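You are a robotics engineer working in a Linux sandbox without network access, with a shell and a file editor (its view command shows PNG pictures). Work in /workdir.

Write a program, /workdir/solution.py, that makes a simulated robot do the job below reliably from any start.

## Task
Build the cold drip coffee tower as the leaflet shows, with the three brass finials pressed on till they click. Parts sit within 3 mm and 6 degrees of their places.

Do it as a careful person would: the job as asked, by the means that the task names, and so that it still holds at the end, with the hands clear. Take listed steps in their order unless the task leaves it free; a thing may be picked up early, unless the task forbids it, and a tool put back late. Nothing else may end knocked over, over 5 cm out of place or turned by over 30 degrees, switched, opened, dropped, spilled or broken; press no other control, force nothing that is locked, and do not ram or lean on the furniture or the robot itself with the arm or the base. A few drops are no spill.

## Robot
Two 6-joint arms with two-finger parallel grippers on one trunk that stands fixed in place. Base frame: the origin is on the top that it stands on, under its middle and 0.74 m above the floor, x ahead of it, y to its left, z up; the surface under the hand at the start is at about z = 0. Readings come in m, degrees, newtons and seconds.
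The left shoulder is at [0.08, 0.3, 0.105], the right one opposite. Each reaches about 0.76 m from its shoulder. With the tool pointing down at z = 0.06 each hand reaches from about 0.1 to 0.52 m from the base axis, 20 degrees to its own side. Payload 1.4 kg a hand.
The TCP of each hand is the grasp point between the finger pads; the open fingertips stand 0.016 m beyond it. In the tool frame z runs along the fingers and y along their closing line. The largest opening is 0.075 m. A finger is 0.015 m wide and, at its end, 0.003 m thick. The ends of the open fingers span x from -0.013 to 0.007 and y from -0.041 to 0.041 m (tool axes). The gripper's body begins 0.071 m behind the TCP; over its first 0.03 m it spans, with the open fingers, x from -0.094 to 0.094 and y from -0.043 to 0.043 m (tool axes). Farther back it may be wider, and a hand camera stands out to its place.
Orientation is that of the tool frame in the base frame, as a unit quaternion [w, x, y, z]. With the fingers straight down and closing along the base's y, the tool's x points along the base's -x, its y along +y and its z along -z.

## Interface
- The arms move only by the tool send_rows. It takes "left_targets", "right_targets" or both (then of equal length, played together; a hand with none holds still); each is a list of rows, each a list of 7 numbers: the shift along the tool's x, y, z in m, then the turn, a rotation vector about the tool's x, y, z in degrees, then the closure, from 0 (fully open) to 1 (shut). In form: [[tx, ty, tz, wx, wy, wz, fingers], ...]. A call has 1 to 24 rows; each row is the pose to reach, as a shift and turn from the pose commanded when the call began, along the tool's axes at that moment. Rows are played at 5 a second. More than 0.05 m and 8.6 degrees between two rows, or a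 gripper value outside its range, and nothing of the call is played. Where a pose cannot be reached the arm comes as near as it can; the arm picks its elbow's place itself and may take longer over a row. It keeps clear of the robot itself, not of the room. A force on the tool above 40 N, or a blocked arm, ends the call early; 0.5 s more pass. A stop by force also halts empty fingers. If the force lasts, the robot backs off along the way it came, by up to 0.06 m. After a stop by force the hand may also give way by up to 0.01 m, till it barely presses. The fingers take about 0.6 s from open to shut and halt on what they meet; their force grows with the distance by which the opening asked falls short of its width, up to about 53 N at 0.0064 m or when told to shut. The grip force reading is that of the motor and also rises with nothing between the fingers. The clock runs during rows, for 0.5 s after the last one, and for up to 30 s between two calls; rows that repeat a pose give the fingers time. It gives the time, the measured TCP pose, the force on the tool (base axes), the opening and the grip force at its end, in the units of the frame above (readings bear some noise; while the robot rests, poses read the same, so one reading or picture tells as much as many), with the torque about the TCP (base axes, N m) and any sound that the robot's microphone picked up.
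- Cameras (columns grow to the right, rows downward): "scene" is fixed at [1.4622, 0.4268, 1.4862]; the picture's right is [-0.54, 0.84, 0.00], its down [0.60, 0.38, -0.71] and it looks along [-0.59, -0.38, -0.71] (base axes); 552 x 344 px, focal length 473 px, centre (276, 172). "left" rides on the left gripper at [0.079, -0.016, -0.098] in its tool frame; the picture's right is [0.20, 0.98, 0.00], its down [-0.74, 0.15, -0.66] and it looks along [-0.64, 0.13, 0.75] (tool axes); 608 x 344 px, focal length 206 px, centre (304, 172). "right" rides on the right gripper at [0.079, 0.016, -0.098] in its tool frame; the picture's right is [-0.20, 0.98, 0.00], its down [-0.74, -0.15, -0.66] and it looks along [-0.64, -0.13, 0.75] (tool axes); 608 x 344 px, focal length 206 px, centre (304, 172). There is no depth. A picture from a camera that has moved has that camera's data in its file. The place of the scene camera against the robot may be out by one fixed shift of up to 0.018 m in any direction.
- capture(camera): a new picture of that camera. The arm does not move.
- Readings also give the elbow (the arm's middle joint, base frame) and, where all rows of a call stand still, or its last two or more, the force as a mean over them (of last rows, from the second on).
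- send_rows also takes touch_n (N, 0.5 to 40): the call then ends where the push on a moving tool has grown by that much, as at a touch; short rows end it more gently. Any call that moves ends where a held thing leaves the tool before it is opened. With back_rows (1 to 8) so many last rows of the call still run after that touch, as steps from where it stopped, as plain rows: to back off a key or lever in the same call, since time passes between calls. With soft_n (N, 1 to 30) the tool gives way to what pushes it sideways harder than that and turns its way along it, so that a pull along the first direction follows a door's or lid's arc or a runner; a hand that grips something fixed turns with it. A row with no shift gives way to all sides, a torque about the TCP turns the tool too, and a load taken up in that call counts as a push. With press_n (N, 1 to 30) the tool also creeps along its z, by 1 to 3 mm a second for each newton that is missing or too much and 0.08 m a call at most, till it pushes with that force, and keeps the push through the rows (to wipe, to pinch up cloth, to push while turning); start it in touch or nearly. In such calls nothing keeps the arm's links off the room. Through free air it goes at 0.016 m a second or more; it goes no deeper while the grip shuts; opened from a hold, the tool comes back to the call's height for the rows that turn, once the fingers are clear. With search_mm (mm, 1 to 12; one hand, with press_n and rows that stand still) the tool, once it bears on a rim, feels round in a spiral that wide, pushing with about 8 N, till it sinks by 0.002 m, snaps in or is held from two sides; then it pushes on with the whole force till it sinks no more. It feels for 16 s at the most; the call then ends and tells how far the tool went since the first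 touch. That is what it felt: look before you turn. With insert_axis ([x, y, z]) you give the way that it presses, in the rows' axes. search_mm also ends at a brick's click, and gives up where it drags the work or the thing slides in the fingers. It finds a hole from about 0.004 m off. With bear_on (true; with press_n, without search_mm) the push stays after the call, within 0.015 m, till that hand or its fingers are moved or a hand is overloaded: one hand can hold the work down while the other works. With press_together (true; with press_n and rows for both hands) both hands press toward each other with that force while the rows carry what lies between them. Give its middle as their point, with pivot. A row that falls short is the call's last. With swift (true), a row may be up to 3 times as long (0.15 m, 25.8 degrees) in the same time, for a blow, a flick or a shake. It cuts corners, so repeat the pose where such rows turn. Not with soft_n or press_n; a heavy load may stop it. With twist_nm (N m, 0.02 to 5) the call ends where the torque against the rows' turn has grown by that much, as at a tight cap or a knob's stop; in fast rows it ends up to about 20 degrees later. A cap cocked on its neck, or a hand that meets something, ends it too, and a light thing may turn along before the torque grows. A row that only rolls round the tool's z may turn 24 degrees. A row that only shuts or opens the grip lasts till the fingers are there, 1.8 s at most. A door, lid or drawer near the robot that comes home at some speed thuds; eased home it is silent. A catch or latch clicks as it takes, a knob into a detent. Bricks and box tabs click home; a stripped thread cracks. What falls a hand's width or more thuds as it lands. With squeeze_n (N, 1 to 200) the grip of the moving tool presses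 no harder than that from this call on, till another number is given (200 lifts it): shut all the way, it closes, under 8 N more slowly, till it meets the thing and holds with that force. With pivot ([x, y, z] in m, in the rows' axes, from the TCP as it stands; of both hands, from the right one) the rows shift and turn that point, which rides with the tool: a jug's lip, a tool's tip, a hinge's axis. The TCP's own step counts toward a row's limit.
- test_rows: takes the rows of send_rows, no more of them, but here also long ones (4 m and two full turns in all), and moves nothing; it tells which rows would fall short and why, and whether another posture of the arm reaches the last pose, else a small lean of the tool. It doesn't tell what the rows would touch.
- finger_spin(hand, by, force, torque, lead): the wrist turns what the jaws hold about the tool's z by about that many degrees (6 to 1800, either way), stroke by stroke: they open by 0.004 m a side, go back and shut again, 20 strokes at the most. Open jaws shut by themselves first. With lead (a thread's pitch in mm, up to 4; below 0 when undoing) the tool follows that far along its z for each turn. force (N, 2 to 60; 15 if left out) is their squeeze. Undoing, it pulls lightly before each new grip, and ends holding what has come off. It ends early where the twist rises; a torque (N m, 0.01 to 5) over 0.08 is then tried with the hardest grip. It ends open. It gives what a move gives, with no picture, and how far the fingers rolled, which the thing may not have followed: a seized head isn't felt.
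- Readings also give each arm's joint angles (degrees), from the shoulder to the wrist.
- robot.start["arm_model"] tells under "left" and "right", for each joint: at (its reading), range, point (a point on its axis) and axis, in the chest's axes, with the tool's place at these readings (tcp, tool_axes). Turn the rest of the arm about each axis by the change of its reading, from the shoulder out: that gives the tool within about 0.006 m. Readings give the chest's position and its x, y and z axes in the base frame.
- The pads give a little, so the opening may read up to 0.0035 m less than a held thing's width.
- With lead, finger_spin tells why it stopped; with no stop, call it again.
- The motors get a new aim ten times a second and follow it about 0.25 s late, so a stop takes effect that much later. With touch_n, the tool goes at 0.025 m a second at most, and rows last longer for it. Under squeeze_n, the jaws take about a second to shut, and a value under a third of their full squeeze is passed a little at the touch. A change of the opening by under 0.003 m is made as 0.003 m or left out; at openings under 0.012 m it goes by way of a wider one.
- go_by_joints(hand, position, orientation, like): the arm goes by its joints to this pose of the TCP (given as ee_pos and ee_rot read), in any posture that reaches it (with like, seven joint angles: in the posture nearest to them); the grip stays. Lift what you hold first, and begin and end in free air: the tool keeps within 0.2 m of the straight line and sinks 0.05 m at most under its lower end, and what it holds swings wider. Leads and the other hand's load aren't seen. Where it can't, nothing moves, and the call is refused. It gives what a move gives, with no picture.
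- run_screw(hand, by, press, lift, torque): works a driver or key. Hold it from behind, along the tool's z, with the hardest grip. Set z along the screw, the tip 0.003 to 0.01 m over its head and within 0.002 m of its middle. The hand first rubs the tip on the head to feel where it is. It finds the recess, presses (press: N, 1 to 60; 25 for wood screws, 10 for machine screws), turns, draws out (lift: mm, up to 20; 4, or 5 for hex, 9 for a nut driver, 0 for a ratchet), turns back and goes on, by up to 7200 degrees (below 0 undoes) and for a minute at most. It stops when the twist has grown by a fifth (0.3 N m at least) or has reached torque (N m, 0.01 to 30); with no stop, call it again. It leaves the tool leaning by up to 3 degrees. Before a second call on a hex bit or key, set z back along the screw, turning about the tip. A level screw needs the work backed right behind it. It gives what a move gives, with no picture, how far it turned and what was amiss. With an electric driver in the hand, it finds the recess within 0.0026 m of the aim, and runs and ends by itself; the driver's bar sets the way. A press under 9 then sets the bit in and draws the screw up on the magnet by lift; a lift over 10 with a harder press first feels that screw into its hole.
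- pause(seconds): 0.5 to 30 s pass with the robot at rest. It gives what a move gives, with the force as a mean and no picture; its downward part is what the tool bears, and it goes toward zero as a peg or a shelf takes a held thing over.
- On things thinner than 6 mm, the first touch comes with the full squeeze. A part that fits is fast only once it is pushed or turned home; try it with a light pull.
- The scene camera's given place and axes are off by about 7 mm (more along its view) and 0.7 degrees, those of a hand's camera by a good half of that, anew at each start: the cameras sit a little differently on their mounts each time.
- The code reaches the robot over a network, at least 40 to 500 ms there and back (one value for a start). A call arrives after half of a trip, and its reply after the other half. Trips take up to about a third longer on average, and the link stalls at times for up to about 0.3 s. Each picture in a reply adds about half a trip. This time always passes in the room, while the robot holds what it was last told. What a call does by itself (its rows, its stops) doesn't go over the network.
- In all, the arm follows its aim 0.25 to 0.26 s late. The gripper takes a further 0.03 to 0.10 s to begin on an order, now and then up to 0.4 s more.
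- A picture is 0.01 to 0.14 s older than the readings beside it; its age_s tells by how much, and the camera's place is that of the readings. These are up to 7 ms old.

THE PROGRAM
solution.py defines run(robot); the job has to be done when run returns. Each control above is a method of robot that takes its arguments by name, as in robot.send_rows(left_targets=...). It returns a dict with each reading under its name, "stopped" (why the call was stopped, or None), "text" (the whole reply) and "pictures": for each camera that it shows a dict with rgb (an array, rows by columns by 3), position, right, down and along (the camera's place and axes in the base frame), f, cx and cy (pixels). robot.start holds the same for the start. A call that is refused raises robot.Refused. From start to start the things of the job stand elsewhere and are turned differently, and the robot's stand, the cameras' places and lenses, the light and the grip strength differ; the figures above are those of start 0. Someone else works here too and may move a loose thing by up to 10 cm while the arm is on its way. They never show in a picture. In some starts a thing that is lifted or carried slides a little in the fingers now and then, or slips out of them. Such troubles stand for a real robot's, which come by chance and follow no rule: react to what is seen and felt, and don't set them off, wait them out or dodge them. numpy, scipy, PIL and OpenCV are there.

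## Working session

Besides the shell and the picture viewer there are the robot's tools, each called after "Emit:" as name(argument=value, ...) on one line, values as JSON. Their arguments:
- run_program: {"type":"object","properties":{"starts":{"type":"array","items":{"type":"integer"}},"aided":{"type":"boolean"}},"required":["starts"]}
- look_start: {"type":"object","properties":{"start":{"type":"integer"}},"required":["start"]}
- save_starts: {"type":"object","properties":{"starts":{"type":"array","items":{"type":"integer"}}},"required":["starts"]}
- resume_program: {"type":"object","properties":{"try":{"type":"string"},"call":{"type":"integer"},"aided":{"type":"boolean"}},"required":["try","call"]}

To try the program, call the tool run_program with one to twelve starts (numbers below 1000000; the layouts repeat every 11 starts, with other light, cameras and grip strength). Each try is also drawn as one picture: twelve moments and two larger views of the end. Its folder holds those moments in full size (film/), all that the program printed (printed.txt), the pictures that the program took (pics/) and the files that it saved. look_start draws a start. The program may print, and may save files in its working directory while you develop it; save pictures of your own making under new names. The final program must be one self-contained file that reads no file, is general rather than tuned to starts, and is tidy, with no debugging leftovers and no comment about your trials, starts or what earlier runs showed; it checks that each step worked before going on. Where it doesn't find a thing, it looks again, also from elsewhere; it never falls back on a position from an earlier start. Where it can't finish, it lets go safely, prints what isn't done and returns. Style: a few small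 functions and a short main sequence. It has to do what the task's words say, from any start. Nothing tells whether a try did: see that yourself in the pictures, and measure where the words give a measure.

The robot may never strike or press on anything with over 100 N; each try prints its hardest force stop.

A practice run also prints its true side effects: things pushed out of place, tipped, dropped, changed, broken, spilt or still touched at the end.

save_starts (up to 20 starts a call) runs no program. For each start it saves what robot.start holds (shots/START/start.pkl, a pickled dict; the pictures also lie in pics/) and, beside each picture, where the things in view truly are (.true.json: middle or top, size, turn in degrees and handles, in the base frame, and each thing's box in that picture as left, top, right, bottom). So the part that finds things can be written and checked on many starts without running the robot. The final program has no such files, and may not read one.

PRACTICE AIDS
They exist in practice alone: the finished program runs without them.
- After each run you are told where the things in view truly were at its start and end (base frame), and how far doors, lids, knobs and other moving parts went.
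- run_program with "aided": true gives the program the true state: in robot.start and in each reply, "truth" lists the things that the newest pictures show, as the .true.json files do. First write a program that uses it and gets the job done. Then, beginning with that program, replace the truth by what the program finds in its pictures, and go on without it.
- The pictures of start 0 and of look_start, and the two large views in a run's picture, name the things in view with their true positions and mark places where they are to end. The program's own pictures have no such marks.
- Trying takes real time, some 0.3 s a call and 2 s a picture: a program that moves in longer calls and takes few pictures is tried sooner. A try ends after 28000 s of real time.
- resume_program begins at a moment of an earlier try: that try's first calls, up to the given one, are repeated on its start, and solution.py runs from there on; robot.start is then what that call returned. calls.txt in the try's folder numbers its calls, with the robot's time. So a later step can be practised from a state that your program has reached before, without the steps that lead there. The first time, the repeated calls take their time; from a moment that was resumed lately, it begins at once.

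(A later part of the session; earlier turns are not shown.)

```bash
cd /workdir; cat src/p7*
```

```text
# ---------------------------------------------------------------- finding

SYMMETRY = {'base': 120, 'shelf': 120, 'rack': 360, 'leaflet': 360}  # all others are round
TABLE = (-0.2, -0.85), (0.58, 0.3)
SPOTS = {'right': [(0.28, -0.28, 0), (0.3, -0.45, 0), (0.22, -0.62, 0), (0.05, -0.55, 0), (-0.05, -0.6, 0.12),
                   (0.18, -0.35, 0), (0.36, -0.1, 0), (0.2, -0.05, 0), (0, -0.17, 0)],
         'left': [(0.36, 0.1, 0), (0.3, -0.1, 0), (0.14, 0.08, 0)]}


def spins(kind):
    return turn('z', np.arange(0, 360, SYMMETRY.get(kind, 15)))


@functools.lru_cache(maxsize=None)
def rests(kind):
    """The frames in which a thing stays put on a level top, the most upright first."""
    if kind in SYMMETRY:
        return [np.eye(4)]
    shape, found = SHAPES[kind], []
    hull = ConvexHull(shape.corners[:, ::2])
    for (x, z, offset), ends in zip(hull.equations, hull.points[hull.simplices]):
        rest = shift(z=-offset) @ turn('y', np.degrees(np.arctan2(x, -z)))
        (along, _, height), feet = carry(rest, shape.middle[None])[0], ends @ rest[0, ::2]
        if x > -1e-6 and abs(along - feet.mean()) < np.ptp(feet) / 2 + 0.003 and np.ptp(feet) > 0.45 * height:
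            found.append(shift(-along) @ rest)
    return sorted(found, key=lean)


@functools.lru_cache(maxsize=None)
def sketch(kind, rest):
    """Points on a resting thing and on the top round it, their materials, and which of them are on the thing."""
    points, materials, frame = [], [], rests(kind)[rest]
    for name, offset, count in [(kind, frame, 50)] + [(name, offset, 4) for name, offset in STOCK if kind == 'rack']:
        shape = SHAPES[name]
        nearest = [shape.pieces[number].material
                   for number in np.argmin([piece.distance(shape.dots) for piece in shape.pieces], axis=0)]
        chosen = RANDOM.choice(np.flatnonzero(np.array(nearest) != 'faint'), count)
        points += [*carry(offset, shape.dots[chosen] * 0.9 + shape.middle * 0.1)]
        materials += [MATERIALS.index(nearest[number]) for number in chosen]
    if kind == 'leaflet':
        face = SHAPES[kind].pieces[0]
        around = face.middle + 1.15 * (np.linspace(*face.ends, 5).reshape(-1, 3) - face.middle)
        around = around[abs((around - face.middle) / (face.corners.max(0) - face.middle)).max(1) > 1.1]
    else:
        sides, around = ConvexHull(carry(frame, SHAPES[kind].corners)[:, :2]).equations, ring(1, 0, 24)
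        around *= ((0.012 - sides[:, 2]) / np.maximum(around[:, :2] @ sides[:, :2].T, 1e-6)).min(1)[:, None]
    materials += [np.bincount(materials).argmax()] * len(around)
    return np.r_[points, around], np.array(materials), np.arange(len(materials)) < len(points)


def heat(view, places, level):
    """For each resting thing and each of its places: the likeness summed on it and round it, and the points counted.

    What is known to stand higher than the level is left out.
    """
    grid = np.mgrid[4:view.size[0]:8, 4:view.size[1]:8].T
    solids = [solid for solid in view.scene.solids() if carry(solid[2], solid[1].corners)[:, 2].max() > level + 0.003]
    covered = np.any([np.isfinite(depth) for _, _, depth in view.hits(grid.reshape(-1, 2), solids)], axis=0)
    covered = cv2.dilate(covered.reshape(grid.shape[:2]).astype(np.uint8), np.ones((2, 2))) > 0
    maps, not_table = np.zeros((len(MATERIALS), *view.size[::-1])), 1 - likeness(view.colour, FAINT) ** 2
    for material in {material for resting in places for material in sketch(*resting)[1]}:
        maps[material] = likeness(view.colour, material) * not_table
    maps[GLASS] = np.clip(tint(view.colour) / 0.07, 0, 1)
    for resting, frames in places.items():
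        points, materials, inside = sketch(*resting)
        sums, near = np.zeros((len(frames), 2, 2)), view.within(*view.project(frames[:, :3, 3]), border=-40)
        shares = np.c_[inside / inside.sum(), ~inside / (~inside).sum()]
        for some in np.array_split(np.flatnonzero(near), 1 + near.sum() // 1000):
            pixels, depth = view.project(carry(frames[some], points))
            column, row = np.moveaxis(np.clip(pixels, 0, view.size - 1).astype(int), -1, 0)
            weight = (view.within(pixels, depth) & ~covered[row // 8, column // 8]) / (1 + (depth / view.arm.RANGE) ** 4)
            sums[some] = np.stack([(maps[materials, row, column] * weight) @ shares, weight @ shares], axis=1)
        yield sums


def guesses(views, restings, low, high, level=0.0):
    """For each kind of thing and way of resting: the few poses within a level rectangle that look most like it."""
    places = {}
    for kind, rest in restings:
        step, lying = 0.003 + 0.07 * SHAPES[kind].radius, 1 < lean(rests(kind)[rest]) < 179
        x, y, angle = np.mgrid[low[0]:high[0]:step * (1 + 0.3 * lying), low[1]:high[1]:step * (1 + 0.3 * lying),
                               0:360 if lying else SYMMETRY.get(kind, 1):15].reshape(3, -1)
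        places[kind, rest] = shift(x, y, level) @ turn('z', angle)
    totals = [0] * len(places)
    for view in views:
        totals = [total + sums for total, sums in zip(totals, heat(view.recall(), places, level))]
    found = []
    for ((kind, rest), frames), sums in zip(places.items(), totals):
        score = (sums[:, 0] / (sums[:, 1] + [0.25, 0.05])) @ [1, -1]
        for _ in range(4):
            best = frames[score.argmax()]
            if score.max() > 0.12:
                found.append((kind, best @ rests(kind)[rest]))
            score[norm(frames[:, :2, 3] - best[:2, 3], axis=1) < 0.6 * SHAPES[kind].radius] = 0
    return found


def weigh(scene, views, thing, pose, leaning):
    """Puts a thing near a pose and fits it to all views; returns the share of its outline that they bear out."""
    rough = thing.kind in SYMMETRY or lean(pose) > 20
    thing.put(scene.belief, pose, spread(5 + 4 * rough, 6 * leaning, 7 * leaning, 6 * rough),
              shift(*carry(pose, thing.shape.middle[None])[0]))
    lengths = np.array([len(view.recall().contour(thing)[0]) for view in views])
    best = np.argsort(-lengths)[:4]
    shares = np.nan_to_num([views[number].recall().fit(thing, need=0.4) for number in best])
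    return shares @ lengths[best] / (lengths[best].sum() + 10) - 0.08 * leaning


def is_borne(scene, thing, pose):
    """Whether a thing in this pose would rest on the table or on another thing."""
    return carry(pose, thing.shape.corners)[:, 2].min() < 0.007 or scene.gap(thing, pose) < 0.006


def find(scene, views, things, candidates, leanings=(False,)):
    """Gives things those of the candidate poses that fit best; things that are not found stay without a parent."""
    trials = []
    for (kind, pose), leaning in itertools.product(candidates, leanings):
        thing = next(thing for thing in things if thing.kind == kind)
        with scene.belief.trial():
            share = weigh(scene, views, thing, pose, leaning)
            trials.append((share + 0.1 * (share > 0.42 and any(pose is hint for hint in thing.hints)), kind, thing.pose, leaning))
        thing.parent = None
    say('find', ' '.join(f'{kind[:4]}:{share:.2f}@{pose[0,3]:.3f},{pose[1,3]:.3f},{pose[2,3]:.3f} L{lean(pose):.0f}{"*" * leaning}' for share, kind, pose, leaning in sorted(trials, key=lambda trial: -trial[0])[:8]))
    for share, kind, pose, leaning in sorted(trials, key=lambda trial: -trial[0]):
        thing = next((thing for thing in things if thing.kind == kind and not thing.parent), None)
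        core = carry(pose, np.linspace([0, 0, 0.005], [0, 0, SHAPES[kind].high[2] - 0.005], 9))
        taken = any(other.shape.distance(carry(inv(other.pose), core)).min() < 0.003 for other in scene.things
                    if other.known and (kind in (other.kind, 'shelf') or not other.built and other.kind != 'rack'))
        if thing and share > 0.42 and not taken and is_borne(scene, thing, pose):
            weigh(scene, views, thing, pose, leaning)
    refit(views, things)


def find_upright(scene, views, things):
    restings = sorted({(thing.kind, 0) for thing in things})
    find(scene, views, things, guesses(views, restings, *TABLE))


def find_fallen(scene, views, thing, low, high):
    """Seeks a thing within a rectangle, resting any way on the table or on something flat, or leaning on it."""
    restings = [(thing.kind, rest) for rest in range(len(rests(thing.kind)))]
    candidates = [(thing.kind, pose) for pose in thing.hints] + guesses(views, restings, low, high)
    for flat in scene.every('base', 'shelf', 'rack'):
        if flat.known:
            corners = carry(flat.pose, flat.shape.corners)
            start, end = np.maximum(low, corners.min(0)[:2]), np.minimum(high, corners.max(0)[:2])
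            if (start < end).all():
                candidates += guesses(views, restings, start, end, corners[:, 2].max())
    find(scene, views, [thing], candidates, (False, True))


def refit(views, things):
    for view, thing in itertools.product(views, things):
        if thing.known:
            view.recall().fit(thing, need=0.6)


def look_at(scene, arm, spots, distance, slope):
    """A picture of each spot that the arm can get a view of; spots above the table are seen more from the side."""
    views = []
    for spot in np.array(spots, float):
        with contextlib.suppress(Unreachable):
            travel(scene, arm, viewpoint(Space(scene, arm), spot, distance, slope - 200 * spot[2]))
            views.append(look(scene, arm))
    return views


def sweep(scene, slope):
    """Pictures of the whole table from above."""
    views = []
    for hand, spots in SPOTS.items():
        views += look_at(scene, scene.arms[hand], spots, 0.4, slope)
        park(scene, scene.arms[hand])
    return views


def survey(scene):
    """Finds everything on the table, the large and plain things first, and looks again for what is missing."""
    (base,), (leaflet,), views = scene.every('base'), scene.every('leaflet'), []
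    find_upright(scene, [View(scene, scene.mast, scene.robot.start['pictures']['scene'])], [leaflet])
    if leaflet.known:
        leaflet.put(scene.belief, leaflet.pose, spread(15, 0, 0, 4))
    for slope in (70, 58, 80):
        views += sweep(scene, slope)
        refit(views, [leaflet])
        for kinds, afresh in itertools.product(INVENTORY, (True, False)):
            group = scene.every(*kinds)
            if not all(thing.known for thing in group):
                wanted = [thing for thing in group if afresh and thing is not leaflet or not thing.known]
                for thing in wanted:
                    thing.parent = None
                find_upright(scene, views, wanted)
        say('survey', [thing.kind for thing in scene.things if not thing.known])
        if all(thing.known for thing in scene.things):
            break
    base.built, scene.safe_height = 'base', 0.115
    scene.ground = [thing.pose[:2, 3] for thing in scene.things if thing.known and thing.root is thing is not leaflet]
    set_jaws(scene, scene.arms['left'], 0.012)


def relocate(scene, thing):
    """Finds a lost thing again: first round about where it was last, then anywhere on the table."""
    views = []
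    if thing.hints:
        spot = carry(thing.hints[0], thing.shape.middle[None])[0] * [1, 1, 0]
        views = look_at(scene, scene.arms['right'], [spot, *spot + ring(0.1, 0, 4)], 0.33, 65)
        find_fallen(scene, views, thing, spot[:2] - 0.2, spot[:2] + 0.2)
    if not thing.known:
        find_fallen(scene, views + sweep(scene, RANDOM.uniform(55, 80)), thing, *TABLE)
    if not thing.known:
        raise Trouble(f'the {thing.kind} is not to be found')
    if thing.kind == 'base' and thing.hints:
        thing.rest = thing.rest @ min(spins('base'), key=lambda spin: -np.trace(inv(thing.hints[0]) @ thing.pose @ spin))
```

```bash
cd /workdir; cat src/p8*
```

```text
# ---------------------------------------------------------------- picking

# In millimetres: the grasp's offset from the part's axis, the height of the fingertips on the part,
# the width held and the opening to come and go with; then the tool's tilts to choose from, and how far
# the pads keep back so that a finger in a round hole bears on both its edges.
Grip = collections.namedtuple('Grip', 'offset tips width opening tilts back', defaults=[0])
GRIPS = {
    'base': Grip(-51.6, 19.5, 19, 36, (0, 10)),
    'drip dish': Grip(40, 6.5, 1.5, 22, (10, 20, 0)),
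    'carafe': Grip(0, 77, 46, 70, (20, 30, 10)),
    'funnel': Grip(0, 10, 52, 75, (20, 10, 30, 0)),
    'pale post': Grip(0, 100, 18, 38, (25, 32, 40, 50)),
    'shelf': Grip(-37.2, 2, 35.5, 49, (25, 30, 35, 40, 43), 2.2),
    'coffee cylinder': Grip(0, 70, 56, 75, (35, 45, 55)),
    'filter': Grip(0, 50, 12, 24, (36, 40, 44)),
    'spreader': Grip(0, 7, 56, 75, (35, 40, 45)),
    'dark post': Grip(0, 70, 18, 38, (35, 42, 50, 60)),
    'finial': Grip(0, 5, 20, 38, (55, 52, 48)),
    'globe': Grip(0, 84, 48, 72, (58, 54, 64)),
    'lid': Grip(0, 7, 54, 75, (52, 50, 47)),
    'needle': Grip(0, 106, 20, 38, (80, 85, 76)),
}
PAD = 0.009  # from the TCP to the middle of the pads
SLIDE = np.r_[0.0025, 0, 0.0025, 0, 0.06, 0]  # the spread of a slide, in the tool's axes
LIFT = 0.015  # how far the hand and its load keep over a part as they come and go


def grasp(kind, side, tilt):
    """The tool's frame in the part's."""
    grip = GRIPS[kind]
    height = (grip.tips + 7 * np.cos(np.radians(tilt)) + 6.3 * np.sin(np.radians(tilt))) * MM
    return shift(grip.offset * MM, -np.sign(side) * grip.back * MM, height) @ pointing(side, tilt) @ shift(z=-PAD)


def holds(kind, pose):
    """The holds to choose from on a part that stands or lies in this pose, the handiest first."""
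    grip, lying = GRIPS[kind], lean(pose) > 30
    return [grasp(kind, side, tilt) @ shift(z=-0.002 * lying)
            for tilt in ((55, 62, 70, 80, 85, 90) if lying else (*grip.tilts, 15, 2))
            for side in (90, -90)[:1 + bool(grip.offset)]]


def clearance(kind, pose):
    """How far the open fingers must rise to be clear of a part in this pose."""
    return (carry(pose, SHAPES[kind].corners) - carry(pose, [[0, 0, GRIPS[kind].tips * MM]]))[:, 2].max() + 0.004


def open_space(scene, kind, *touched):
    """The room as the right arm meets it with its fingers opened for a part."""
    return Space(scene, scene.arms['right'], touched, [(jaws(GRIPS[kind].opening * MM), np.eye(4))])


def hover_height(kind):
    """How far a part keeps over its seat's mouth until it is seen not to have slid askew."""
    return LIFT + 0.3 * SHAPES[kind].high[0]


def easiest(space, kind, pose, hold, depth=0.01, mouth=None):
    """How easily a part in this pose is reached with this hold, there and straight above, and in which spin.

    Up to the depth the tool should keep its tilt, and its camera should see the mouth, if there is one.
    """
    heights = np.array([0, depth + 0.004, max(depth + hover_height(kind), clearance(kind, pose) + LIFT)])
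    upright = shift(z=heights) @ (pose @ spins(kind))[:, None] @ hold
    tools = space.arm.relieved(upright, upright)
    tipped = np.degrees(norm((tools - upright)[:, 1, :3, 2], axis=1))
    strain = np.nan_to_num(norm((space.arm.reach(tools[:, 0])[:, 4:] - [90, 0]) / 90, axis=1))
    ease = np.minimum(space.ease(tools), 1.2 - tipped / 5) * (1 - 0.1 * strain)
    if mouth is not None:
        cameras = space.arm.camera_at(tools[:, 1])
        for number in np.flatnonzero(ease > 0):
            seen = (off_centre(cameras[number, None], mouth)[0] < 1.1
                    and space.open_view(cameras[number, :3, 3], mouth, 0.01, space.touched))
            ease[number] *= 1 if seen else 0.7
    return ease.max(), spins(kind)[ease.argmax()]


def easiest_at(scene, seat, hold):
    return easiest(open_space(scene, seat.kind, seat.holder), seat.kind, seat.pose, hold, seat.depth, seat.mouth)


def choose(scene, parts, seat):
    """The part to take and the hold on it that suit both the pick and the seat, or else the pick alone."""
    options, first = [], seat.kind == 'shelf' and min(parts, key=lambda part: norm(part.pose[:2, 3] - SHOULDER))
    for rank, hold in enumerate(holds(seat.kind, parts[0].pose)):
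        placing, _ = easiest_at(scene, seat, hold)
        for part in parts:
            picking, spin = easiest(open_space(scene, part.kind, part, part.parent), part.kind, part.pose, hold)
            ease = min(1.5 * picking, placing) * (1 - 0.04 * rank / (1 + bool(GRIPS[part.kind].offset)))
            if picking > 0:
                options.append((max(ease, 0) + 0.05 * picking + (part is first and ease > 0.3), part, spin, hold, 180 - lean(hold), picking, placing))
    if not options:
        raise Trouble(f'there is no way to hold the {seat.kind}')
    _, part, spin, hold, *info = max(options, key=lambda option: option[0])
    say('choose', seat.kind, np.array(info), part.pose[:3, 3], round(lean(part.pose)))
    part.rest = part.rest @ spin
    return part, hold


def follow_slide(scene, views, part):
    """Tries whether the held part has clearly slid along the jaws' faces, and raises if that has tipped it."""
    before, trials = scene.belief.mean[part.slot].copy(), []
    weights = np.sqrt([len(view.contour(part)[0]) + 1 for view in views])
    for angle in (None, 0, -9, 9, -18, 18, -27, 27):
        with scene.belief.trial():
            if angle is not None:
                scene.belief.mean[part.slot][4] += np.radians(angle)
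                part.loosen(SLIDE)
            shares = np.nan_to_num([view.fit(part, need=0.3) for view in views], nan=0.5)
            twist = scene.belief.mean[part.slot] - before
        tipped = abs(twist[4]) > np.radians(7)
        handicap = (1 + tipped) * (angle is not None) / norm(weights)
        trials.append((np.average(shares, weights=weights) - handicap, twist, tipped))
        if angle is None and shares.min() > 0.68:
            break
    merit, twist, tipped = max(trials, key=lambda trial: trial[0])
    say('slide?', np.round([trial[0] for trial in trials], 2), np.degrees(twist[4]).round(1)) if merit > trials[0][0] or tipped else None
    if merit > 0.35 and (tipped or merit > trials[0][0]):
        scene.belief.mean[part.slot] += twist
        part.loosen(SLIDE)
        if tipped:
            raise Trouble(f'the {part.kind} has slid in the fingers')


def observe(scene, thing, hands=('right',), need=0.45, part=None):
    """Takes pictures and fits a thing, then the part in or just out of the hand, then whatever else is near.

    The plainest piece of what the thing is built into goes first, so that the rest is sought close by. The right
    camera judges the part's distance poorly, so that is left to the left one as far as it looks from the side.
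    Returns the best share found of the outline of each thing in sight.
    """
    right, views, shares = scene.arms['right'], [look(scene, scene.arms[hand]) for hand in hands], {}
    near = [other for other in scene.things
            if other.known and other is not part and norm(other.pose[:3, 3] - thing.pose[:3, 3]) < 0.22]
    pile, leaders = [other for other in near if other.root is thing.root], {}

    def fit(view, other, need):
        share = view.fit(other, need)
        if share >= shares.get(other, 0):
            shares[other] = share
        DEV.setdefault('shares', {})[view.arm.hand, other] = share  # DEV

    for view in views:
        view.fit(view.arm.fingers)
        leaders[view] = max(pile, key=lambda other: (view.contour(other)[3] != GLASS).sum())
        for other in dict.fromkeys([leaders[view], thing]):
            fit(view, other, need if other in (thing, thing.root) else 0.55)
        if view.arm is not right:
            view.fit(right.fingers, need=0.6)
    if right.load and len(views) > 1:
        follow_slide(scene, views, right.load)
    for view in views:
        if part:
            own, other = (unit(part.middle - arm.camera.pose[:3, 3]) for arm in (right, view.arm))
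            part.loosen_along(0.002 * own * (1 - (own @ other) ** 2) * (len(view.contour(part)[0]) >= 5))
            fit(view, part, 0.35)
        for other in near:
            if other not in (leaders[view], thing):
                fit(view, other, 0.65)
    return shares


def take_hold(scene, part, hold):
    """Brings the open fingers down round a part, checking on the way that it is there, and shuts them."""
    arm, grip, top = scene.arms['right'], GRIPS[part.kind], clearance(part.kind, part.pose)
    above = shift(z=top + LIFT) @ part.pose @ hold
    set_jaws(scene, arm, grip.opening * MM)
    travel(scene, arm, arm.reach(arm.relieved(above, above)))
    part.root.loosen(spread(5, 0, 0, 2.5) if part.root.kind == 'rack' else spread(2, 0, 0, 1))
    sure = 0.4 if part.hints or part.root.hints or part.kind == 'needle' else 0.52
    for heights, need in (((top + LIFT, top / 2 + 0.003), sure), ((top / 2, 0), 0.25)):
        part.loosen(spread(1.5 if part.root is part else 0.7, 0, 0, 0))
        shares = observe(scene, part, need=max(need, 0.4))
        say('pick', np.round([shares.get(part.root, np.nan), shares.get(part, np.nan)], 2), (to_twist(inv(part.pose) @ arm.pose @ inv(hold)) * 1000).round(1))
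        if shares.get(part, 1) < need or part.root.kind == 'rack' and shares.get(part.root, 1) < 0.35:
            (part if part.built or shares.get(part.root, 0) > 0.5 else part.root).lose()
            raise Trouble(f'the {part.kind} is not where it was')
        for height, within in zip(heights, (0.005, 0.0012 + heights[1] / 4)):
            rest = settle(scene, arm, arm.fingers, shift(z=height) @ part.pose @ hold, within)
            if rest > within + 0.006:
                raise Trouble(f'the hand does not get to the {part.kind}')
    if rest > within:
        push(scene, arm, part.middle, np.zeros(3))
    set_jaws(scene, arm, 0)
    say('closed', arm.opening, (to_twist(inv(part.pose) @ arm.pose @ inv(hold)) * 1000).round(1))
    if abs(arm.opening - grip.width * MM) > min(0.005, grip.width * MM * 0.3 + 0.0025) or arm.opening < 0.0008:
        let_go(scene, part)
        part.lose()
        raise Trouble(f'the fingers have missed the {part.kind}')


def let_go(scene, part):
    """Opens the fingers and lifts them clear of the part."""
    arm = scene.arms['right']
    arm.load = None
    set_jaws(scene, arm, GRIPS[part.kind].opening * MM)
    settle(scene, arm, arm.fingers, shift(z=clearance(part.kind, part.pose) + LIFT) @ arm.pose, 0.004, 0.006)


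def withdraw(scene):
    """Lifts the right hand straight up until its load, or else its fingers, are clear of everything."""
    arm, rises = scene.arms['right'], np.arange(0.01, 0.125, 0.004)
    thing = arm.load or arm.fingers
    clear = scene.gap(thing, shift(z=rises) @ thing.pose) > 0.008
    goal = shift(z=rises[clear.argmax()] + 0.01) @ arm.pose
    glide(scene, arm, arm.relieved(goal, goal), 0.004)


def pick(scene, part, hold):
    """Lifts a part. The jaws centre it between them and leave it as it is along their faces."""
    arm, pad = scene.arms['right'], shift(z=PAD)
    take_hold(scene, part, hold)
    off = to_twist(inv(arm.pose @ pad) @ part.pose @ hold @ pad) * [1, 0, 1, 0, 1, 0]
    arm.load, arm.width, part.hints = part, arm.opening, [part.pose]
    part.put(arm.fingers, arm.pose @ pad @ from_twist(off) @ inv(hold @ pad), spread(1.5, 1.5, 1.5, 1.5), arm.pose @ pad)
    withdraw(scene)
    shares = observe(scene, part)
    say('lifted', arm.opening, round(shares.get(part, -1), 2), (scene.belief.mean[part.slot] * 1000).round(1))


def free_place(scene, part, seat):
    """A free place to lay the held part, where it lay or among the others; if possible one that suits its seat."""
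    space, hold, options = open_space(scene, part.kind), inv(part.pose) @ scene.arms['right'].pose, []
    spots = np.r_[RANDOM.dirichlet([0.5] * 3, 300)[:, None] @ RANDOM.choice(scene.ground, (300, 3)),
                  RANDOM.normal(part.hints[0][:2, 3], 0.005, (60, 1, 2))][:, 0]
    for rest in rests(part.kind):
        wanted = [other for other in holds(part.kind, rest) if seat.holder.known and easiest_at(scene, seat, other)[0] > 0.1]
        poses = shift(*spots.T) @ turn('z', RANDOM.uniform(0, 360, len(spots))) @ rest
        gaps = np.minimum(scene.gap(part, poses), RANDOM.uniform(0.025, 0.026, len(spots)))
        for number in np.argsort(-gaps)[:min(200 // len(rests(part.kind)), sum(gaps > 0.008))]:
            ease, spin = easiest(space, part.kind, shift(z=0.006) @ poses[number], hold)
            if ease > 0.2:
                onward = max([easiest(space, part.kind, poses[number], other)[0] for other in wanted], default=0)
                options.append((min(ease, 0.7) + 2 * np.clip(onward, 0, 0.9) + 20 * gaps[number] - lean(rest) / 360,
                                poses[number] @ spin))
    if not options:
        raise Trouble(f'there is no place to lay the {part.kind}')
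    say('free place', len(options), max(options, key=lambda option: option[0])[0])
    return max(options, key=lambda option: option[0])[1]


def set_down(scene, seat):
    """Lays the held part on the table."""
    arm = scene.arms['right']
    part, pose = arm.load, free_place(scene, arm.load, seat)
    above = shift(z=hover_height(part.kind)) @ pose
    travel(scene, arm, arm.reach(arm.relieved(above @ inv(part.pose) @ arm.pose, above)))
    observe(scene, part)
    settle(scene, arm, part, shift(z=0.006) @ pose, 0.003)
    glide(scene, arm, shift(z=-0.011) @ arm.pose, 0.003)
    push(scene, arm, part.middle, np.zeros(3))
    part.put(scene.belief, pose, spread(6, 0, 0, 5), shift(*part.middle))
    let_go(scene, part)
    shares = observe(scene, part)
    say('laid', shares.get(part), part.pose[:3, 3], lean(part.pose))


# ---------------------------------------------------------------- placing

PECKS = [0, 0, *(0.0016 * np.exp(2j * np.pi * np.arange(5) / 5)), *(0.003 * np.exp(2j * np.pi * np.arange(0.5, 6) / 6))]


def misfit(part, seat):
    """The part's foot in the seat's frame."""
    return (inv(seat.pose) @ part.pose)[:3, 3]


def watch(scene, part, seat, spin, across):
    """Brings the left camera, if it can, to where it sees the seat's mouth and is out of the right arm's way."""
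    arm, watcher, expected = scene.arms['right'], scene.arms['left'], []
    for height in (0, max(clearance(part.kind, seat.pose) + LIFT, seat.depth + hover_height(part.kind))):
        tool = shift(z=height) @ seat.pose @ spin @ inv(part.pose) @ arm.pose
        real = arm.physical(arm.reach(arm.relieved(tool, tool)))
        expected += arm.bodies(real, [(jaws(GRIPS[part.kind].opening * MM), np.eye(4))])[1:]
    space = Space(scene, watcher, expected=expected)
    with contextlib.suppress(Unreachable):
        travel(scene, watcher, viewpoint(space, seat.mouth, min(0.14 + part.shape.radius, 0.19), 28, across, part.shape.high[0] + 0.01, [part, seat.holder]))


def inspect(scene, part, seat, tag=''):
    """Looks at a part and its holder with both hands' cameras."""
    DEV['shares'] = {}  # DEV
    shares, right = observe(scene, seat.holder, MIRROR, part=part), scene.arms['right']
    rel = adjoint(inv(shift(*seat.mouth))) @ (part.jacobian - seat.holder.jacobian)
    say(tag, np.round([DEV['shares'].get((h, t), np.nan) for h in MIRROR for t in (seat.holder, part)], 2), (misfit(part, seat) * 1000).round(1), round(lean(inv(seat.pose) @ part.pose), 1), 'sd', (1000 * np.sqrt(np.diag(rel @ scene.belief.cov @ rel.T))[:3]).round(1), 'lag', (right.command - right.joints).round(1))
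    return shares


def doubt(part, seat):
    """The level direction in which the part's foot is least surely known against its seat, times that spread."""
    effect = (adjoint(inv(shift(*part.pose[:3, 3]))) @ (part.jacobian - seat.holder.jacobian))[:2]
    variance, axes = np.linalg.eigh(effect @ part.belief.cov @ effect.T)
    return axes[:, 1] * np.sqrt(variance[1])


def hover(scene, part, seat, spin):
    """Carries the part over its seat and measures both afresh, since either may have shifted on the way."""
    arm, above = scene.arms['right'], seat.pose @ shift(z=seat.depth + hover_height(part.kind)) @ spin
    travel(scene, arm, arm.reach(arm.relieved(above @ inv(part.pose) @ arm.pose, above)))
    watch(scene, part, seat, spin, seat.mouth - arm.camera.pose[:3, 3])
    part.loosen(spread(2.5, 2.5, 2, 2))
    tower = [thing for thing in scene.things if thing.built and thing.known]
    for thing in tower:
        thing.loosen(spread(0.3, 0.1, 0.1, 0.2))
    shares = inspect(scene, part, seat, 'hover')
    if shares.get(seat.holder, 0) < 0.35:
        seat.holder.loosen(spread(2, 1, 1, 1))
        if max([shares[thing] for thing in tower if thing in shares], default=1) < 0.45:
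            seat.holder.root.lose()
        raise Trouble(f'the {seat.holder.kind} is not where it was')


def lower(scene, part, seat, aim):
    """Lowers the part into its seat, a deep one in stages; returns whether it got there."""
    arm = scene.arms['right']
    for height in [*np.arange(seat.depth - 0.011, 0.01, -0.03), 0]:
        goal = seat.pose @ shift(z=height - 0.0015) @ aim
        glide(scene, arm, arm.relieved(goal @ inv(part.pose) @ arm.pose, goal), 0.003)
        part.loosen(spread(0.5, 0.5, 0.5, 0.5))
        seat.holder.loosen(spread(1.5 if seat.holder.kind == 'carafe' else 0.3, 0, 0, 0))
        inspect(scene, part, seat, 'down')
        if not seat.holds(part, height):
            return False
    return True


def insert(scene, part, seat, spin):
    """Lines the part up over its seat and lowers it; where it lands on the rim, tries again a little to one side."""
    arm, drift = scene.arms['right'], np.zeros(2)
    for attempt, peck in enumerate(PECKS):
        aim = shift(*np.array([peck.real, peck.imag]) - drift) @ spin
        if attempt == 1:
            watch(scene, part, seat, spin, seat.mouth - scene.arms['left'].camera.pose[:3, 3])
        for _ in range(3):
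            settle(scene, arm, part, seat.pose @ shift(z=seat.depth + 0.004) @ aim, 0.0008)
            inspect(scene, part, seat, 'near')
            if norm(doubt(part, seat)) > 0.0011:
                watch(scene, part, seat, spin, doubt(part, seat))
                inspect(scene, part, seat, 'near2')
            if norm(misfit(part, seat)[:2] - aim[:2, 3]) < 0.0009:
                break
        start = misfit(part, seat)[:2]
        if lower(scene, part, seat, aim):
            return
        drift += (np.clip(misfit(part, seat)[:2] - start, -0.003, 0.003) - drift) / 2
        push(scene, arm, part.pose[:3, 3], np.zeros(3))
        settle(scene, arm, part, shift(z=0.005) @ part.pose, 0.002)
    withdraw(scene)
    set_down(scene, seat)
    raise Trouble(f'the {part.kind} does not go in')


def centre(scene, part, seat):
    """Shifts the carafe, which has play in its dish, onto the tower's axis: by its neck or by the funnel in it."""
    arm, stack = scene.arms['right'], [part] + [seat.holder] * (part.kind == 'funnel')
    for _ in range(6):
        off = seat.holder.root.pose[:2, 3] - np.mean([thing.pose[:2, 3] for thing in stack], axis=0)
        say('centre', (off * 1000).round(1))
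        if norm(off) < 0.001:
            break
        glide(scene, arm, shift(*off) @ arm.pose)
        stack[-1].loosen(spread(1, 0, 0.3, 0))
        inspect(scene, part, seat, 'centred')


def release(scene, part, seat):
    """Lets go of a part in its seat and makes sure that it stays down and upright."""
    part.put(seat.holder, seat.pose, spread(1.2, 2, 1.5, 1))
    let_go(scene, part)
    if inspect(scene, part, seat, 'after').get(part, 0) < 0.3:
        part.lose()
    if not part.known or not seat.holds(part, 0.001) or lean(part.pose) > 5:
        raise Trouble(f'the {part.kind} is not in its place')
    if part.kind != 'finial':
        scene.belief.measure(np.eye(len(scene.belief.mean))[part.slot][2:5] * [[1], [0.06], [0.06]],
                             -scene.belief.mean[part.slot][2:5] * [1, 0.06, 0.06], 0.0005)


def place(scene, part, seat):
    """Puts the held part in its seat. If the hold does not allow it, lays it down to be taken anew."""
    ease, spin = easiest_at(scene, seat, inv(part.pose) @ scene.arms['right'].pose)
    if ease <= 0:
        set_down(scene, seat)
        raise Trouble(f'the {part.kind} needs another hold')
    hover(scene, part, seat, spin)
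    insert(scene, part, seat, spin)
    if part.kind in ('carafe', 'funnel'):
        centre(scene, part, seat)
    release(scene, part, seat)


def pressing_hold(scene, part):
    """The hold on a seated finial that leaves the wrist the most room to press."""
    arm, space, options = scene.arms['right'], open_space(scene, part.kind, part, part.parent), []
    for tilt, spin in itertools.product(range(50, 76, 5), turn('z', np.arange(0, 360, 5))):
        tool = part.pose @ spin @ grasp(part.kind, 0, tilt)
        joints = arm.reach(tool)
        if arm.headroom(joints).min() > 5:
            give = yielding(arm, joints, part.pose[:3, 3], [0, 0, -1])[3]
            force = (LIMITS[1, 3] - arm.reading_for(joints)[3]) / give
            ease = space.ease(np.array([[tool, shift(z=clearance(part.kind, part.pose) + LIFT) @ tool]]))[0]
            if ease > 0:
                options.append((min(force / 24, 1) + 0.4 * min(ease, 0.7) - 0.001 * (tilt + abs(joints[4] - 90)), inv(part.pose) @ tool, tilt, force, ease))
    if not options:
        raise Trouble('there is no way to press the finial')
    say('pressing', np.array(max(options, key=lambda option: option[0])[2:]))
    return max(options, key=lambda option: option[0])[1]


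def press_home(scene, part):
    """Takes a seated finial anew and presses it straight down, harder and harder, until it clicks."""
    arm, clicks = scene.arms['right'], scene.clicks
    if not part.known:
        raise Trouble('the finial is not on its post')
    take_hold(scene, part, pressing_hold(scene, part))
    for force in (5, 10, 14, 17, 20, 23, 26):
        reply = push(scene, arm, part.pose[:3, 3], [0, 0, -force])
        say('press', force, reply['right_ft_force'], (arm.pose[:3, 3] * 1000).round(1), arm.command.round(1), (arm.command - arm.joints).round(1))
        if scene.clicks > clicks:
            break
    for force in (force / 2, 2, 0):
        push(scene, arm, part.pose[:3, 3], [0, 0, -force])
    let_go(scene, part)
    if scene.clicks == clicks:
        raise Trouble('the finial has not clicked')
```

```bash
cd /workdir; cat src/p9*; cat dev/go.py; cat dev/wrap.py; cat dev/refind.py; cat dev/ed.py
```

```text
# ---------------------------------------------------------------- the job

# What goes on what; in millimetres, the height of its foot over that of its holder, and how deep it engages.
Step = collections.namedtuple('Step', 'name kind on hole height depth')
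STEPS = [
    Step('drip dish', 'drip dish', 'base', None, 19, 5),
    Step('carafe', 'carafe', 'drip dish', None, 3, 13),
    Step('funnel', 'funnel', 'carafe', None, 80, 8),
    *[Step(f'pale post {hole + 1}', 'pale post', 'base', hole, 10, 14) for hole in range(3)],
    Step('lower shelf', 'shelf', 'base', None, 149, 26),
    Step('coffee cylinder', 'coffee cylinder', 'lower shelf', None, -8, 20),
    Step('filter', 'filter', 'coffee cylinder', None, 24, 71),
    Step('spreader', 'spreader', 'coffee cylinder', None, 89, 6),
    *[Step(f'dark post {hole + 1}', 'dark post', 'lower shelf', hole, 12, 14) for hole in range(3)],
    Step('upper shelf', 'shelf', 'lower shelf', None, 127, 22),
    *[Step(f'finial {hole + 1}', 'finial', 'upper shelf', hole, 12, 10) for hole in range(3)],
    Step('globe', 'globe', 'upper shelf', None, -4, 16),
    Step('lid', 'lid', 'globe', None, 92, 6),
    Step('needle', 'needle', 'lid', None, -87, 104),
]


class Seat:
    """The place where a part belongs, riding on its holder."""

    def __init__(self, holder, step):
        self.holder, self.kind, self.depth = holder, step.kind, step.depth * MM
        self.slack = np.clip(self.depth / 2, 0.003, 0.0055)  # how much too high a seated part may seem
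        self.offset = shift(z=step.height * MM) @ (np.eye(4) if step.hole is None else HOLES[step.hole])

    @property
    def pose(self):
        return self.holder.pose @ self.offset

    @property
    def mouth(self):
        return (self.pose @ shift(z=self.depth))[:3, 3]

    def holds(self, part, height):
        """Whether a part is in the seat, and not beside it, down to about this height."""
        off = misfit(part, self)
        return off[2] < height + self.slack and norm(off[:2]) < 0.0036 + 2 * norm(doubt(part, self))


def roomier(scene, base):
    """A pose close to the base's own, and clear of other things, in which the arm is least cramped as it builds."""
    x, y, angle = np.mgrid[-0.045:0.046:0.005, -0.045:0.046:0.005, -24:25:4].reshape(3, -1)
    moved = np.hypot(x, y) + 0.0003 * abs(angle)
    poses, moved = (shift(x, y) @ base.pose @ turn('z', angle))[moved < 0.046], moved[moved < 0.046]
    reach = norm((poses[:, None] @ [np.eye(4), *HOLES])[..., :2, 3] - SHOULDER, axis=-1)
    gap = np.concatenate([scene.gap(base, some) for some in np.array_split(poses, 50)])
    merit = np.minimum(reach[:, 1:].min(1), 0.19) + 0.5 * np.minimum(reach[:, 0], 0.235) - 0.15 * moved
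    return poses[np.argmax(merit - 2 * np.maximum(0.02 - gap, 0))]


def drag(scene, base, goal):
    """Takes the base by the web on its leading side and draws it over the table."""
    arm, space, start, options = scene.arms['right'], open_space(scene, 'base', base), base.pose, []
    for spin, side, tilt in itertools.product(spins('base'), (90, -90), GRIPS['base'].tilts):
        hold = spin @ grasp('base', side, tilt)
        ease = space.ease(np.array([[shift(z=z) @ pose @ hold for pose in (start, goal) for z in (0, 0.025)]]))[0]
        options.append((min(ease, 1) + 0.3 * unit(hold[:2, 3]) @ unit((inv(start) @ goal)[:2, 3]) - 0.005 * tilt - 9 * (ease <= 0), hold))
    merit, hold = max(options, key=lambda option: option[0])
    say('drag', merit, start[:3, 3], to_twist(inv(start) @ goal))
    take_hold(scene, base, hold)
    for share in np.linspace(0, 1, 2 + int(apart(start, goal) / 0.005))[1:]:
        settle(scene, arm, arm.fingers, start @ from_twist(share * to_twist(inv(start) @ goal)) @ hold, 0.004)
        say('dragging', round(share, 2), (to_twist(inv(goal @ hold) @ arm.pose) * 1000).round(1), arm.reply['right_ft_force'], arm.opening, (arm.command - arm.joints).round(1))
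    push(scene, arm, goal[:3, 3], np.zeros(3))
    base.put(scene.belief, goal, spread(6, 0, 0, 6))
    let_go(scene, base)
    shares = observe(scene, base)
    say('dragged', shares.get(base), to_twist(inv(goal) @ base.pose))


def make_room(scene, seat):
    """Draws the base a little away from the right shoulder if need be, and numbers its holes, the nearest last."""
    base = seat.holder
    goal = roomier(scene, base)
    if apart(base.pose, goal) > 0.006:
        if scene.arms['right'].load:
            set_down(scene, seat)
        drag(scene, base, goal)
    base.rest = base.rest @ min(spins('base'), key=lambda spin: norm((base.pose @ spin @ HOLES[2])[:2, 3] - SHOULDER))
    scene.site = base.pose


def seat_for(scene, step):
    return Seat(next(thing for thing in scene.things if thing.built == step.on), step)


def build(scene, step):
    """Puts the step's part in its place, going on from wherever an earlier attempt has left things."""
    arm, seat = scene.arms['right'], seat_for(scene, step)
    parts = [thing for thing in scene.every(step.kind) if not thing.built]
    for thing in [seat.holder, *parts]:
        if not thing.known:
            relocate(scene, thing.root)
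    park(scene, scene.arms['left'])
    if step is STEPS[0] and (scene.site is None or apart(seat.holder.pose, scene.site) > 0.02):
        make_room(scene, seat)
    if not arm.load:
        pick(scene, *choose(scene, [part for part in parts if part.hints][:1] or parts, seat))
    part = arm.load
    place(scene, part, seat)
    part.built = step.name


def persist(scene, name, attempts, action, *arguments):
    """Tries an action until it works, drawing the hand back after each failure; returns whether it did."""
    arm = scene.arms['right']
    for _ in range(attempts):
        try:
            action(scene, *arguments)
            return True
        except (Trouble, ValueError, scene.robot.Refused) as trouble:
            print(f'{name}: {trouble}')
            say('TROUBLE', name, trouble, _tb.format_exc() if isinstance(trouble, ValueError) else '')
        arm.loosen(3)
        with contextlib.suppress(Trouble, scene.robot.Refused):
            if not arm.load:
                set_jaws(scene, arm, arm.opening + 0.016 * (arm.closure == 1))
            withdraw(scene)
        if scene.knocks >= 3:
            break
    return False


def assemble(scene):
    """Takes the steps in their order for as long as they work; returns what is left undone."""
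    undone = []
    for number, step in enumerate(STEPS):
        if any(thing.built == step.name for thing in scene.things): continue  # DEV
        dev_step(scene, number, step)  # DEV
        if not persist(scene, step.name, 8, build, step):
            if scene.arms['right'].load:
                persist(scene, 'laying down', 3, set_down, seat_for(scene, step))
            return undone + [later.name for later in STEPS[number:]]
        part = next(thing for thing in scene.things if thing.built == step.name)
        if step.kind == 'finial' and not persist(scene, step.name, 3, press_home, part):
            undone.append('pressing ' + step.name)
    return undone


def run(robot):
    scene = Scene(robot)
    for hand, arm in scene.arms.items():
        View(scene, arm, robot.start['pictures'][hand]).fit(arm.fingers)
    undone = assemble(scene) if persist(scene, 'survey', 3, survey) else [step.name for step in STEPS]
    for arm in scene.arms.values():
        persist(scene, 'parking', 3, park, arm)
    print('Not done: ' + ', '.join(undone) if undone else 'The tower is built.')
"""python3 dev/go.py LAST [run step]: builds solution.py for the truth-started test, optionally resumed"""
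import sys,glob,base64,zlib,os
os.chdir('/workdir'); last=int(sys.argv[1]); res,call='',0
if len(sys.argv)>2:
    f=glob.glob(f'runs/{sys.argv[2]}/snap/step{int(sys.argv[3]):02d}_*.pkl')[0]; call=int(f.split('_')[-1][:-4])
    res=base64.b64encode(zlib.compress(open(f,'rb').read())).decode(); print('resume',sys.argv[2],'call',call)
open('/tmp/cfg.py','w').write(f'LAST={last}\nCALL0={call}\nRESUME={res!r}\nDROPS={os.environ.get("DROPS","{}")}\n')
os.system('dev/mk.sh /tmp/cfg.py dev/s2.py '+os.environ.get('EXTRA',''))


# ======== development wrapper
import pickle as _pickle, time as _time, os as _os, traceback as _tb, sys as _sys
np.set_printoptions(precision=4, suppress=True, linewidth=200)
DEV = {'n': 0, 'log': [], 'scene': None, 'truth': None, 't0': _time.time(), 'snap': True, 'time_s': 0, 'fits': []}
class _Proxy:
    def __init__(s, robot):
        s.robot, s.start, s.Refused = robot, robot.start, robot.Refused
        DEV['truth'] = robot.start.get('truth'); DEV['log'].append(('start', {}, robot.start))
    def __getattr__(s, name):
        def call(**kw):
            r = getattr(s.robot, name)(**kw); DEV['n'] += 1
            DEV['time_s'] = r.get('time_s', DEV['time_s'])
            if r.get('truth'): DEV['truth'] = r['truth']
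            q = dict(r); q['pictures'] = {c: {k: v for k, v in p.items() if k != 'rgb'} for c, p in (r.get('pictures') or {}).items()}
            DEV['log'].append((name, kw, q))
            if r.get('stopped'): say('STOPPED', r['stopped'])
            for line in r.get('text', '').split('\n'):
                if 'heard' in line or 'short' in line: say('TEXT', line)
            return r
        return call
def say(*a):
    with open('say.txt', 'a') as f: print(f"[{DEV['n']} {DEV['time_s']:.0f}s {_time.time()-DEV['t0']:.0f}r]", *a, file=f)
def _state(scene):
    own = [t for a in scene.arms.values() for t in (a.camera, a.fingers)]
    objs = [scene.belief] + list(scene.arms.values()) + own + scene.things + [scene.mast.camera, scene.mast]
    ref = lambda v: ('@', objs.index(v)) if isinstance(v, (Thing, Arm, Belief, Mast)) else v
    dump = lambda o: {k: ref(v) for k, v in o.__dict__.items() if k not in ('shape', 'cached', 'robot', 'reply', 'arms', 'things')}
    return [dump(o) for o in objs + [scene]]
def _restore(state, robot=None):
    scene = Scene.__new__(Scene)
    objs = [Belief.__new__(Belief)] + [Arm.__new__(Arm) for _ in range(2)] + [Thing.__new__(Thing) for _ in range(len(state) - 4)]
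    mast = 'mast' in state[-1]
    if mast: objs[-1] = Mast.__new__(Mast)
    for o, d in zip(objs + [scene], state):
        o.__dict__.update({k: objs[v[1]] if isinstance(v, tuple) and len(v) == 2 and isinstance(v[0], str) and v[0] == '@' else v for k, v in d.items()})
    if mast: objs = objs[:-2]
    for t in objs[3:]: t.shape = SHAPES.get(t.kind); t.__dict__.setdefault('hints', [])
    scene.__dict__.setdefault('site', None)
    for a in objs[1:3]: a.cached = (None, None); a.fingers.shape = jaws(round(a.opening, 4)); a.reply = {a.hand + '_joint angles': np.insert(a.joints, 2, 0), a.hand + '_opening': a.opening}
    scene.robot, scene.arms, scene.things = robot, {a.hand: a for a in objs[1:3]}, objs[7:]
    scene.belief.cov = scene.belief.cov.astype(float); scene.__dict__.setdefault('clicks', 0); scene.__dict__.setdefault('knocks', 0)
    scene.__dict__.setdefault('ground', [t.pose[:2, 3] for t in scene.things if t.known and t.root is t and t.kind != 'leaflet'])
    return scene
def snapshot(scene, name):
    _os.makedirs('snap', exist_ok=True); _pickle.dump(_state(scene), open(f'snap/{name}.pkl', 'wb'))
_look = look
def look(scene, arm):
    view = _look(scene, arm); DEV['scene'] = scene
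    if DEV['snap']: snapshot(scene, f"{DEV['n']:03d}_{arm.hand}")
    return view
def truths():
    T = DEV['truth'] or []; return T['things'] if isinstance(T, dict) else T
def finish():
    _pickle.dump(DEV['log'], open('log.pkl', 'wb')); print('cpu', round(_time.process_time()), 'real', round(_time.time() - DEV['t0']))
"""python3 dev/refind.py run call... : replays the search that ends at each call"""
exec(open('/workdir/dev/lib.py').read())
def say(*a): print(*a)
def replay(run,call,draw=False):
    L,files=load(run); caps=[call]
    t=open(run+'/say.txt').read(); import re
    first=max(int(c) for c,tag in re.findall(r'\[(\d+) \d+s \d+r\] (\S+)',t) if int(c)<call)
    caps=[i for i in files if first<i<=call]
    sc=_restore(pickle.load(open(glob.glob(f'{run}/snap/{call:03d}_*.pkl')[0],'rb'))); views=[]
    for i in caps:
        j=max(k for k in range(i) if 'right_joint angles' in L[k][2])
        for a in sc.arms.values(): a.read(L[j][2])
        views.append(View(sc,sc.arms[L[i][1]['camera']],picture(L,files,i)))
    thing=[t for t in sc.things if not t.parent][0]
    spot=carry(thing.hints[0],thing.shape.middle[None])[0]*[1,1,0]; t0=time.time()
    find_fallen(sc,views,thing,spot[:2]-0.2,spot[:2]+0.2)
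    print(run,call,thing.kind,thing.known,thing.pose[:3,3],round(lean(thing.pose)),round(time.time()-t0),'s; truth',[(P[:3,3].round(3),t.get('tilt')) for i in caps for t in tlist(L[i][2]) for k,P in [truth_pose(t)] if k==thing.kind and norm(P[:2,3]-thing.pose[:2,3])<0.1][:1])
    if draw: mont([overlay(v.recall(),[thing],1) for v in views],2,1)
if __name__=='__main__':
    for c in sys.argv[2:]: replay('runs/'+sys.argv[1],int(c),True)
def sub(p,a,b):
    p='/workdir/src/'+[f for f in __import__('os').listdir('/workdir/src') if f.startswith(p)][0] if '/' not in p else p
    s=open(p).read(); assert s.count(a)==1,(p,a,s.count(a)); open(p,'w').write(s.replace(a,b))
def cut(p,a,b,new):
    """replaces from a up to (not including) b; b None = to the end"""
    p='/workdir/src/'+[f for f in __import__('os').listdir('/workdir/src') if f.startswith(p)][0] if '/' not in p else p
    s=open(p).read(); assert s.count(a)==1,(p,a,s.count(a)); i=s.index(a); j=len(s) if b is None else s.index(b,i+1); open(p,'w').write(s[:i]+new+s[j:])
```

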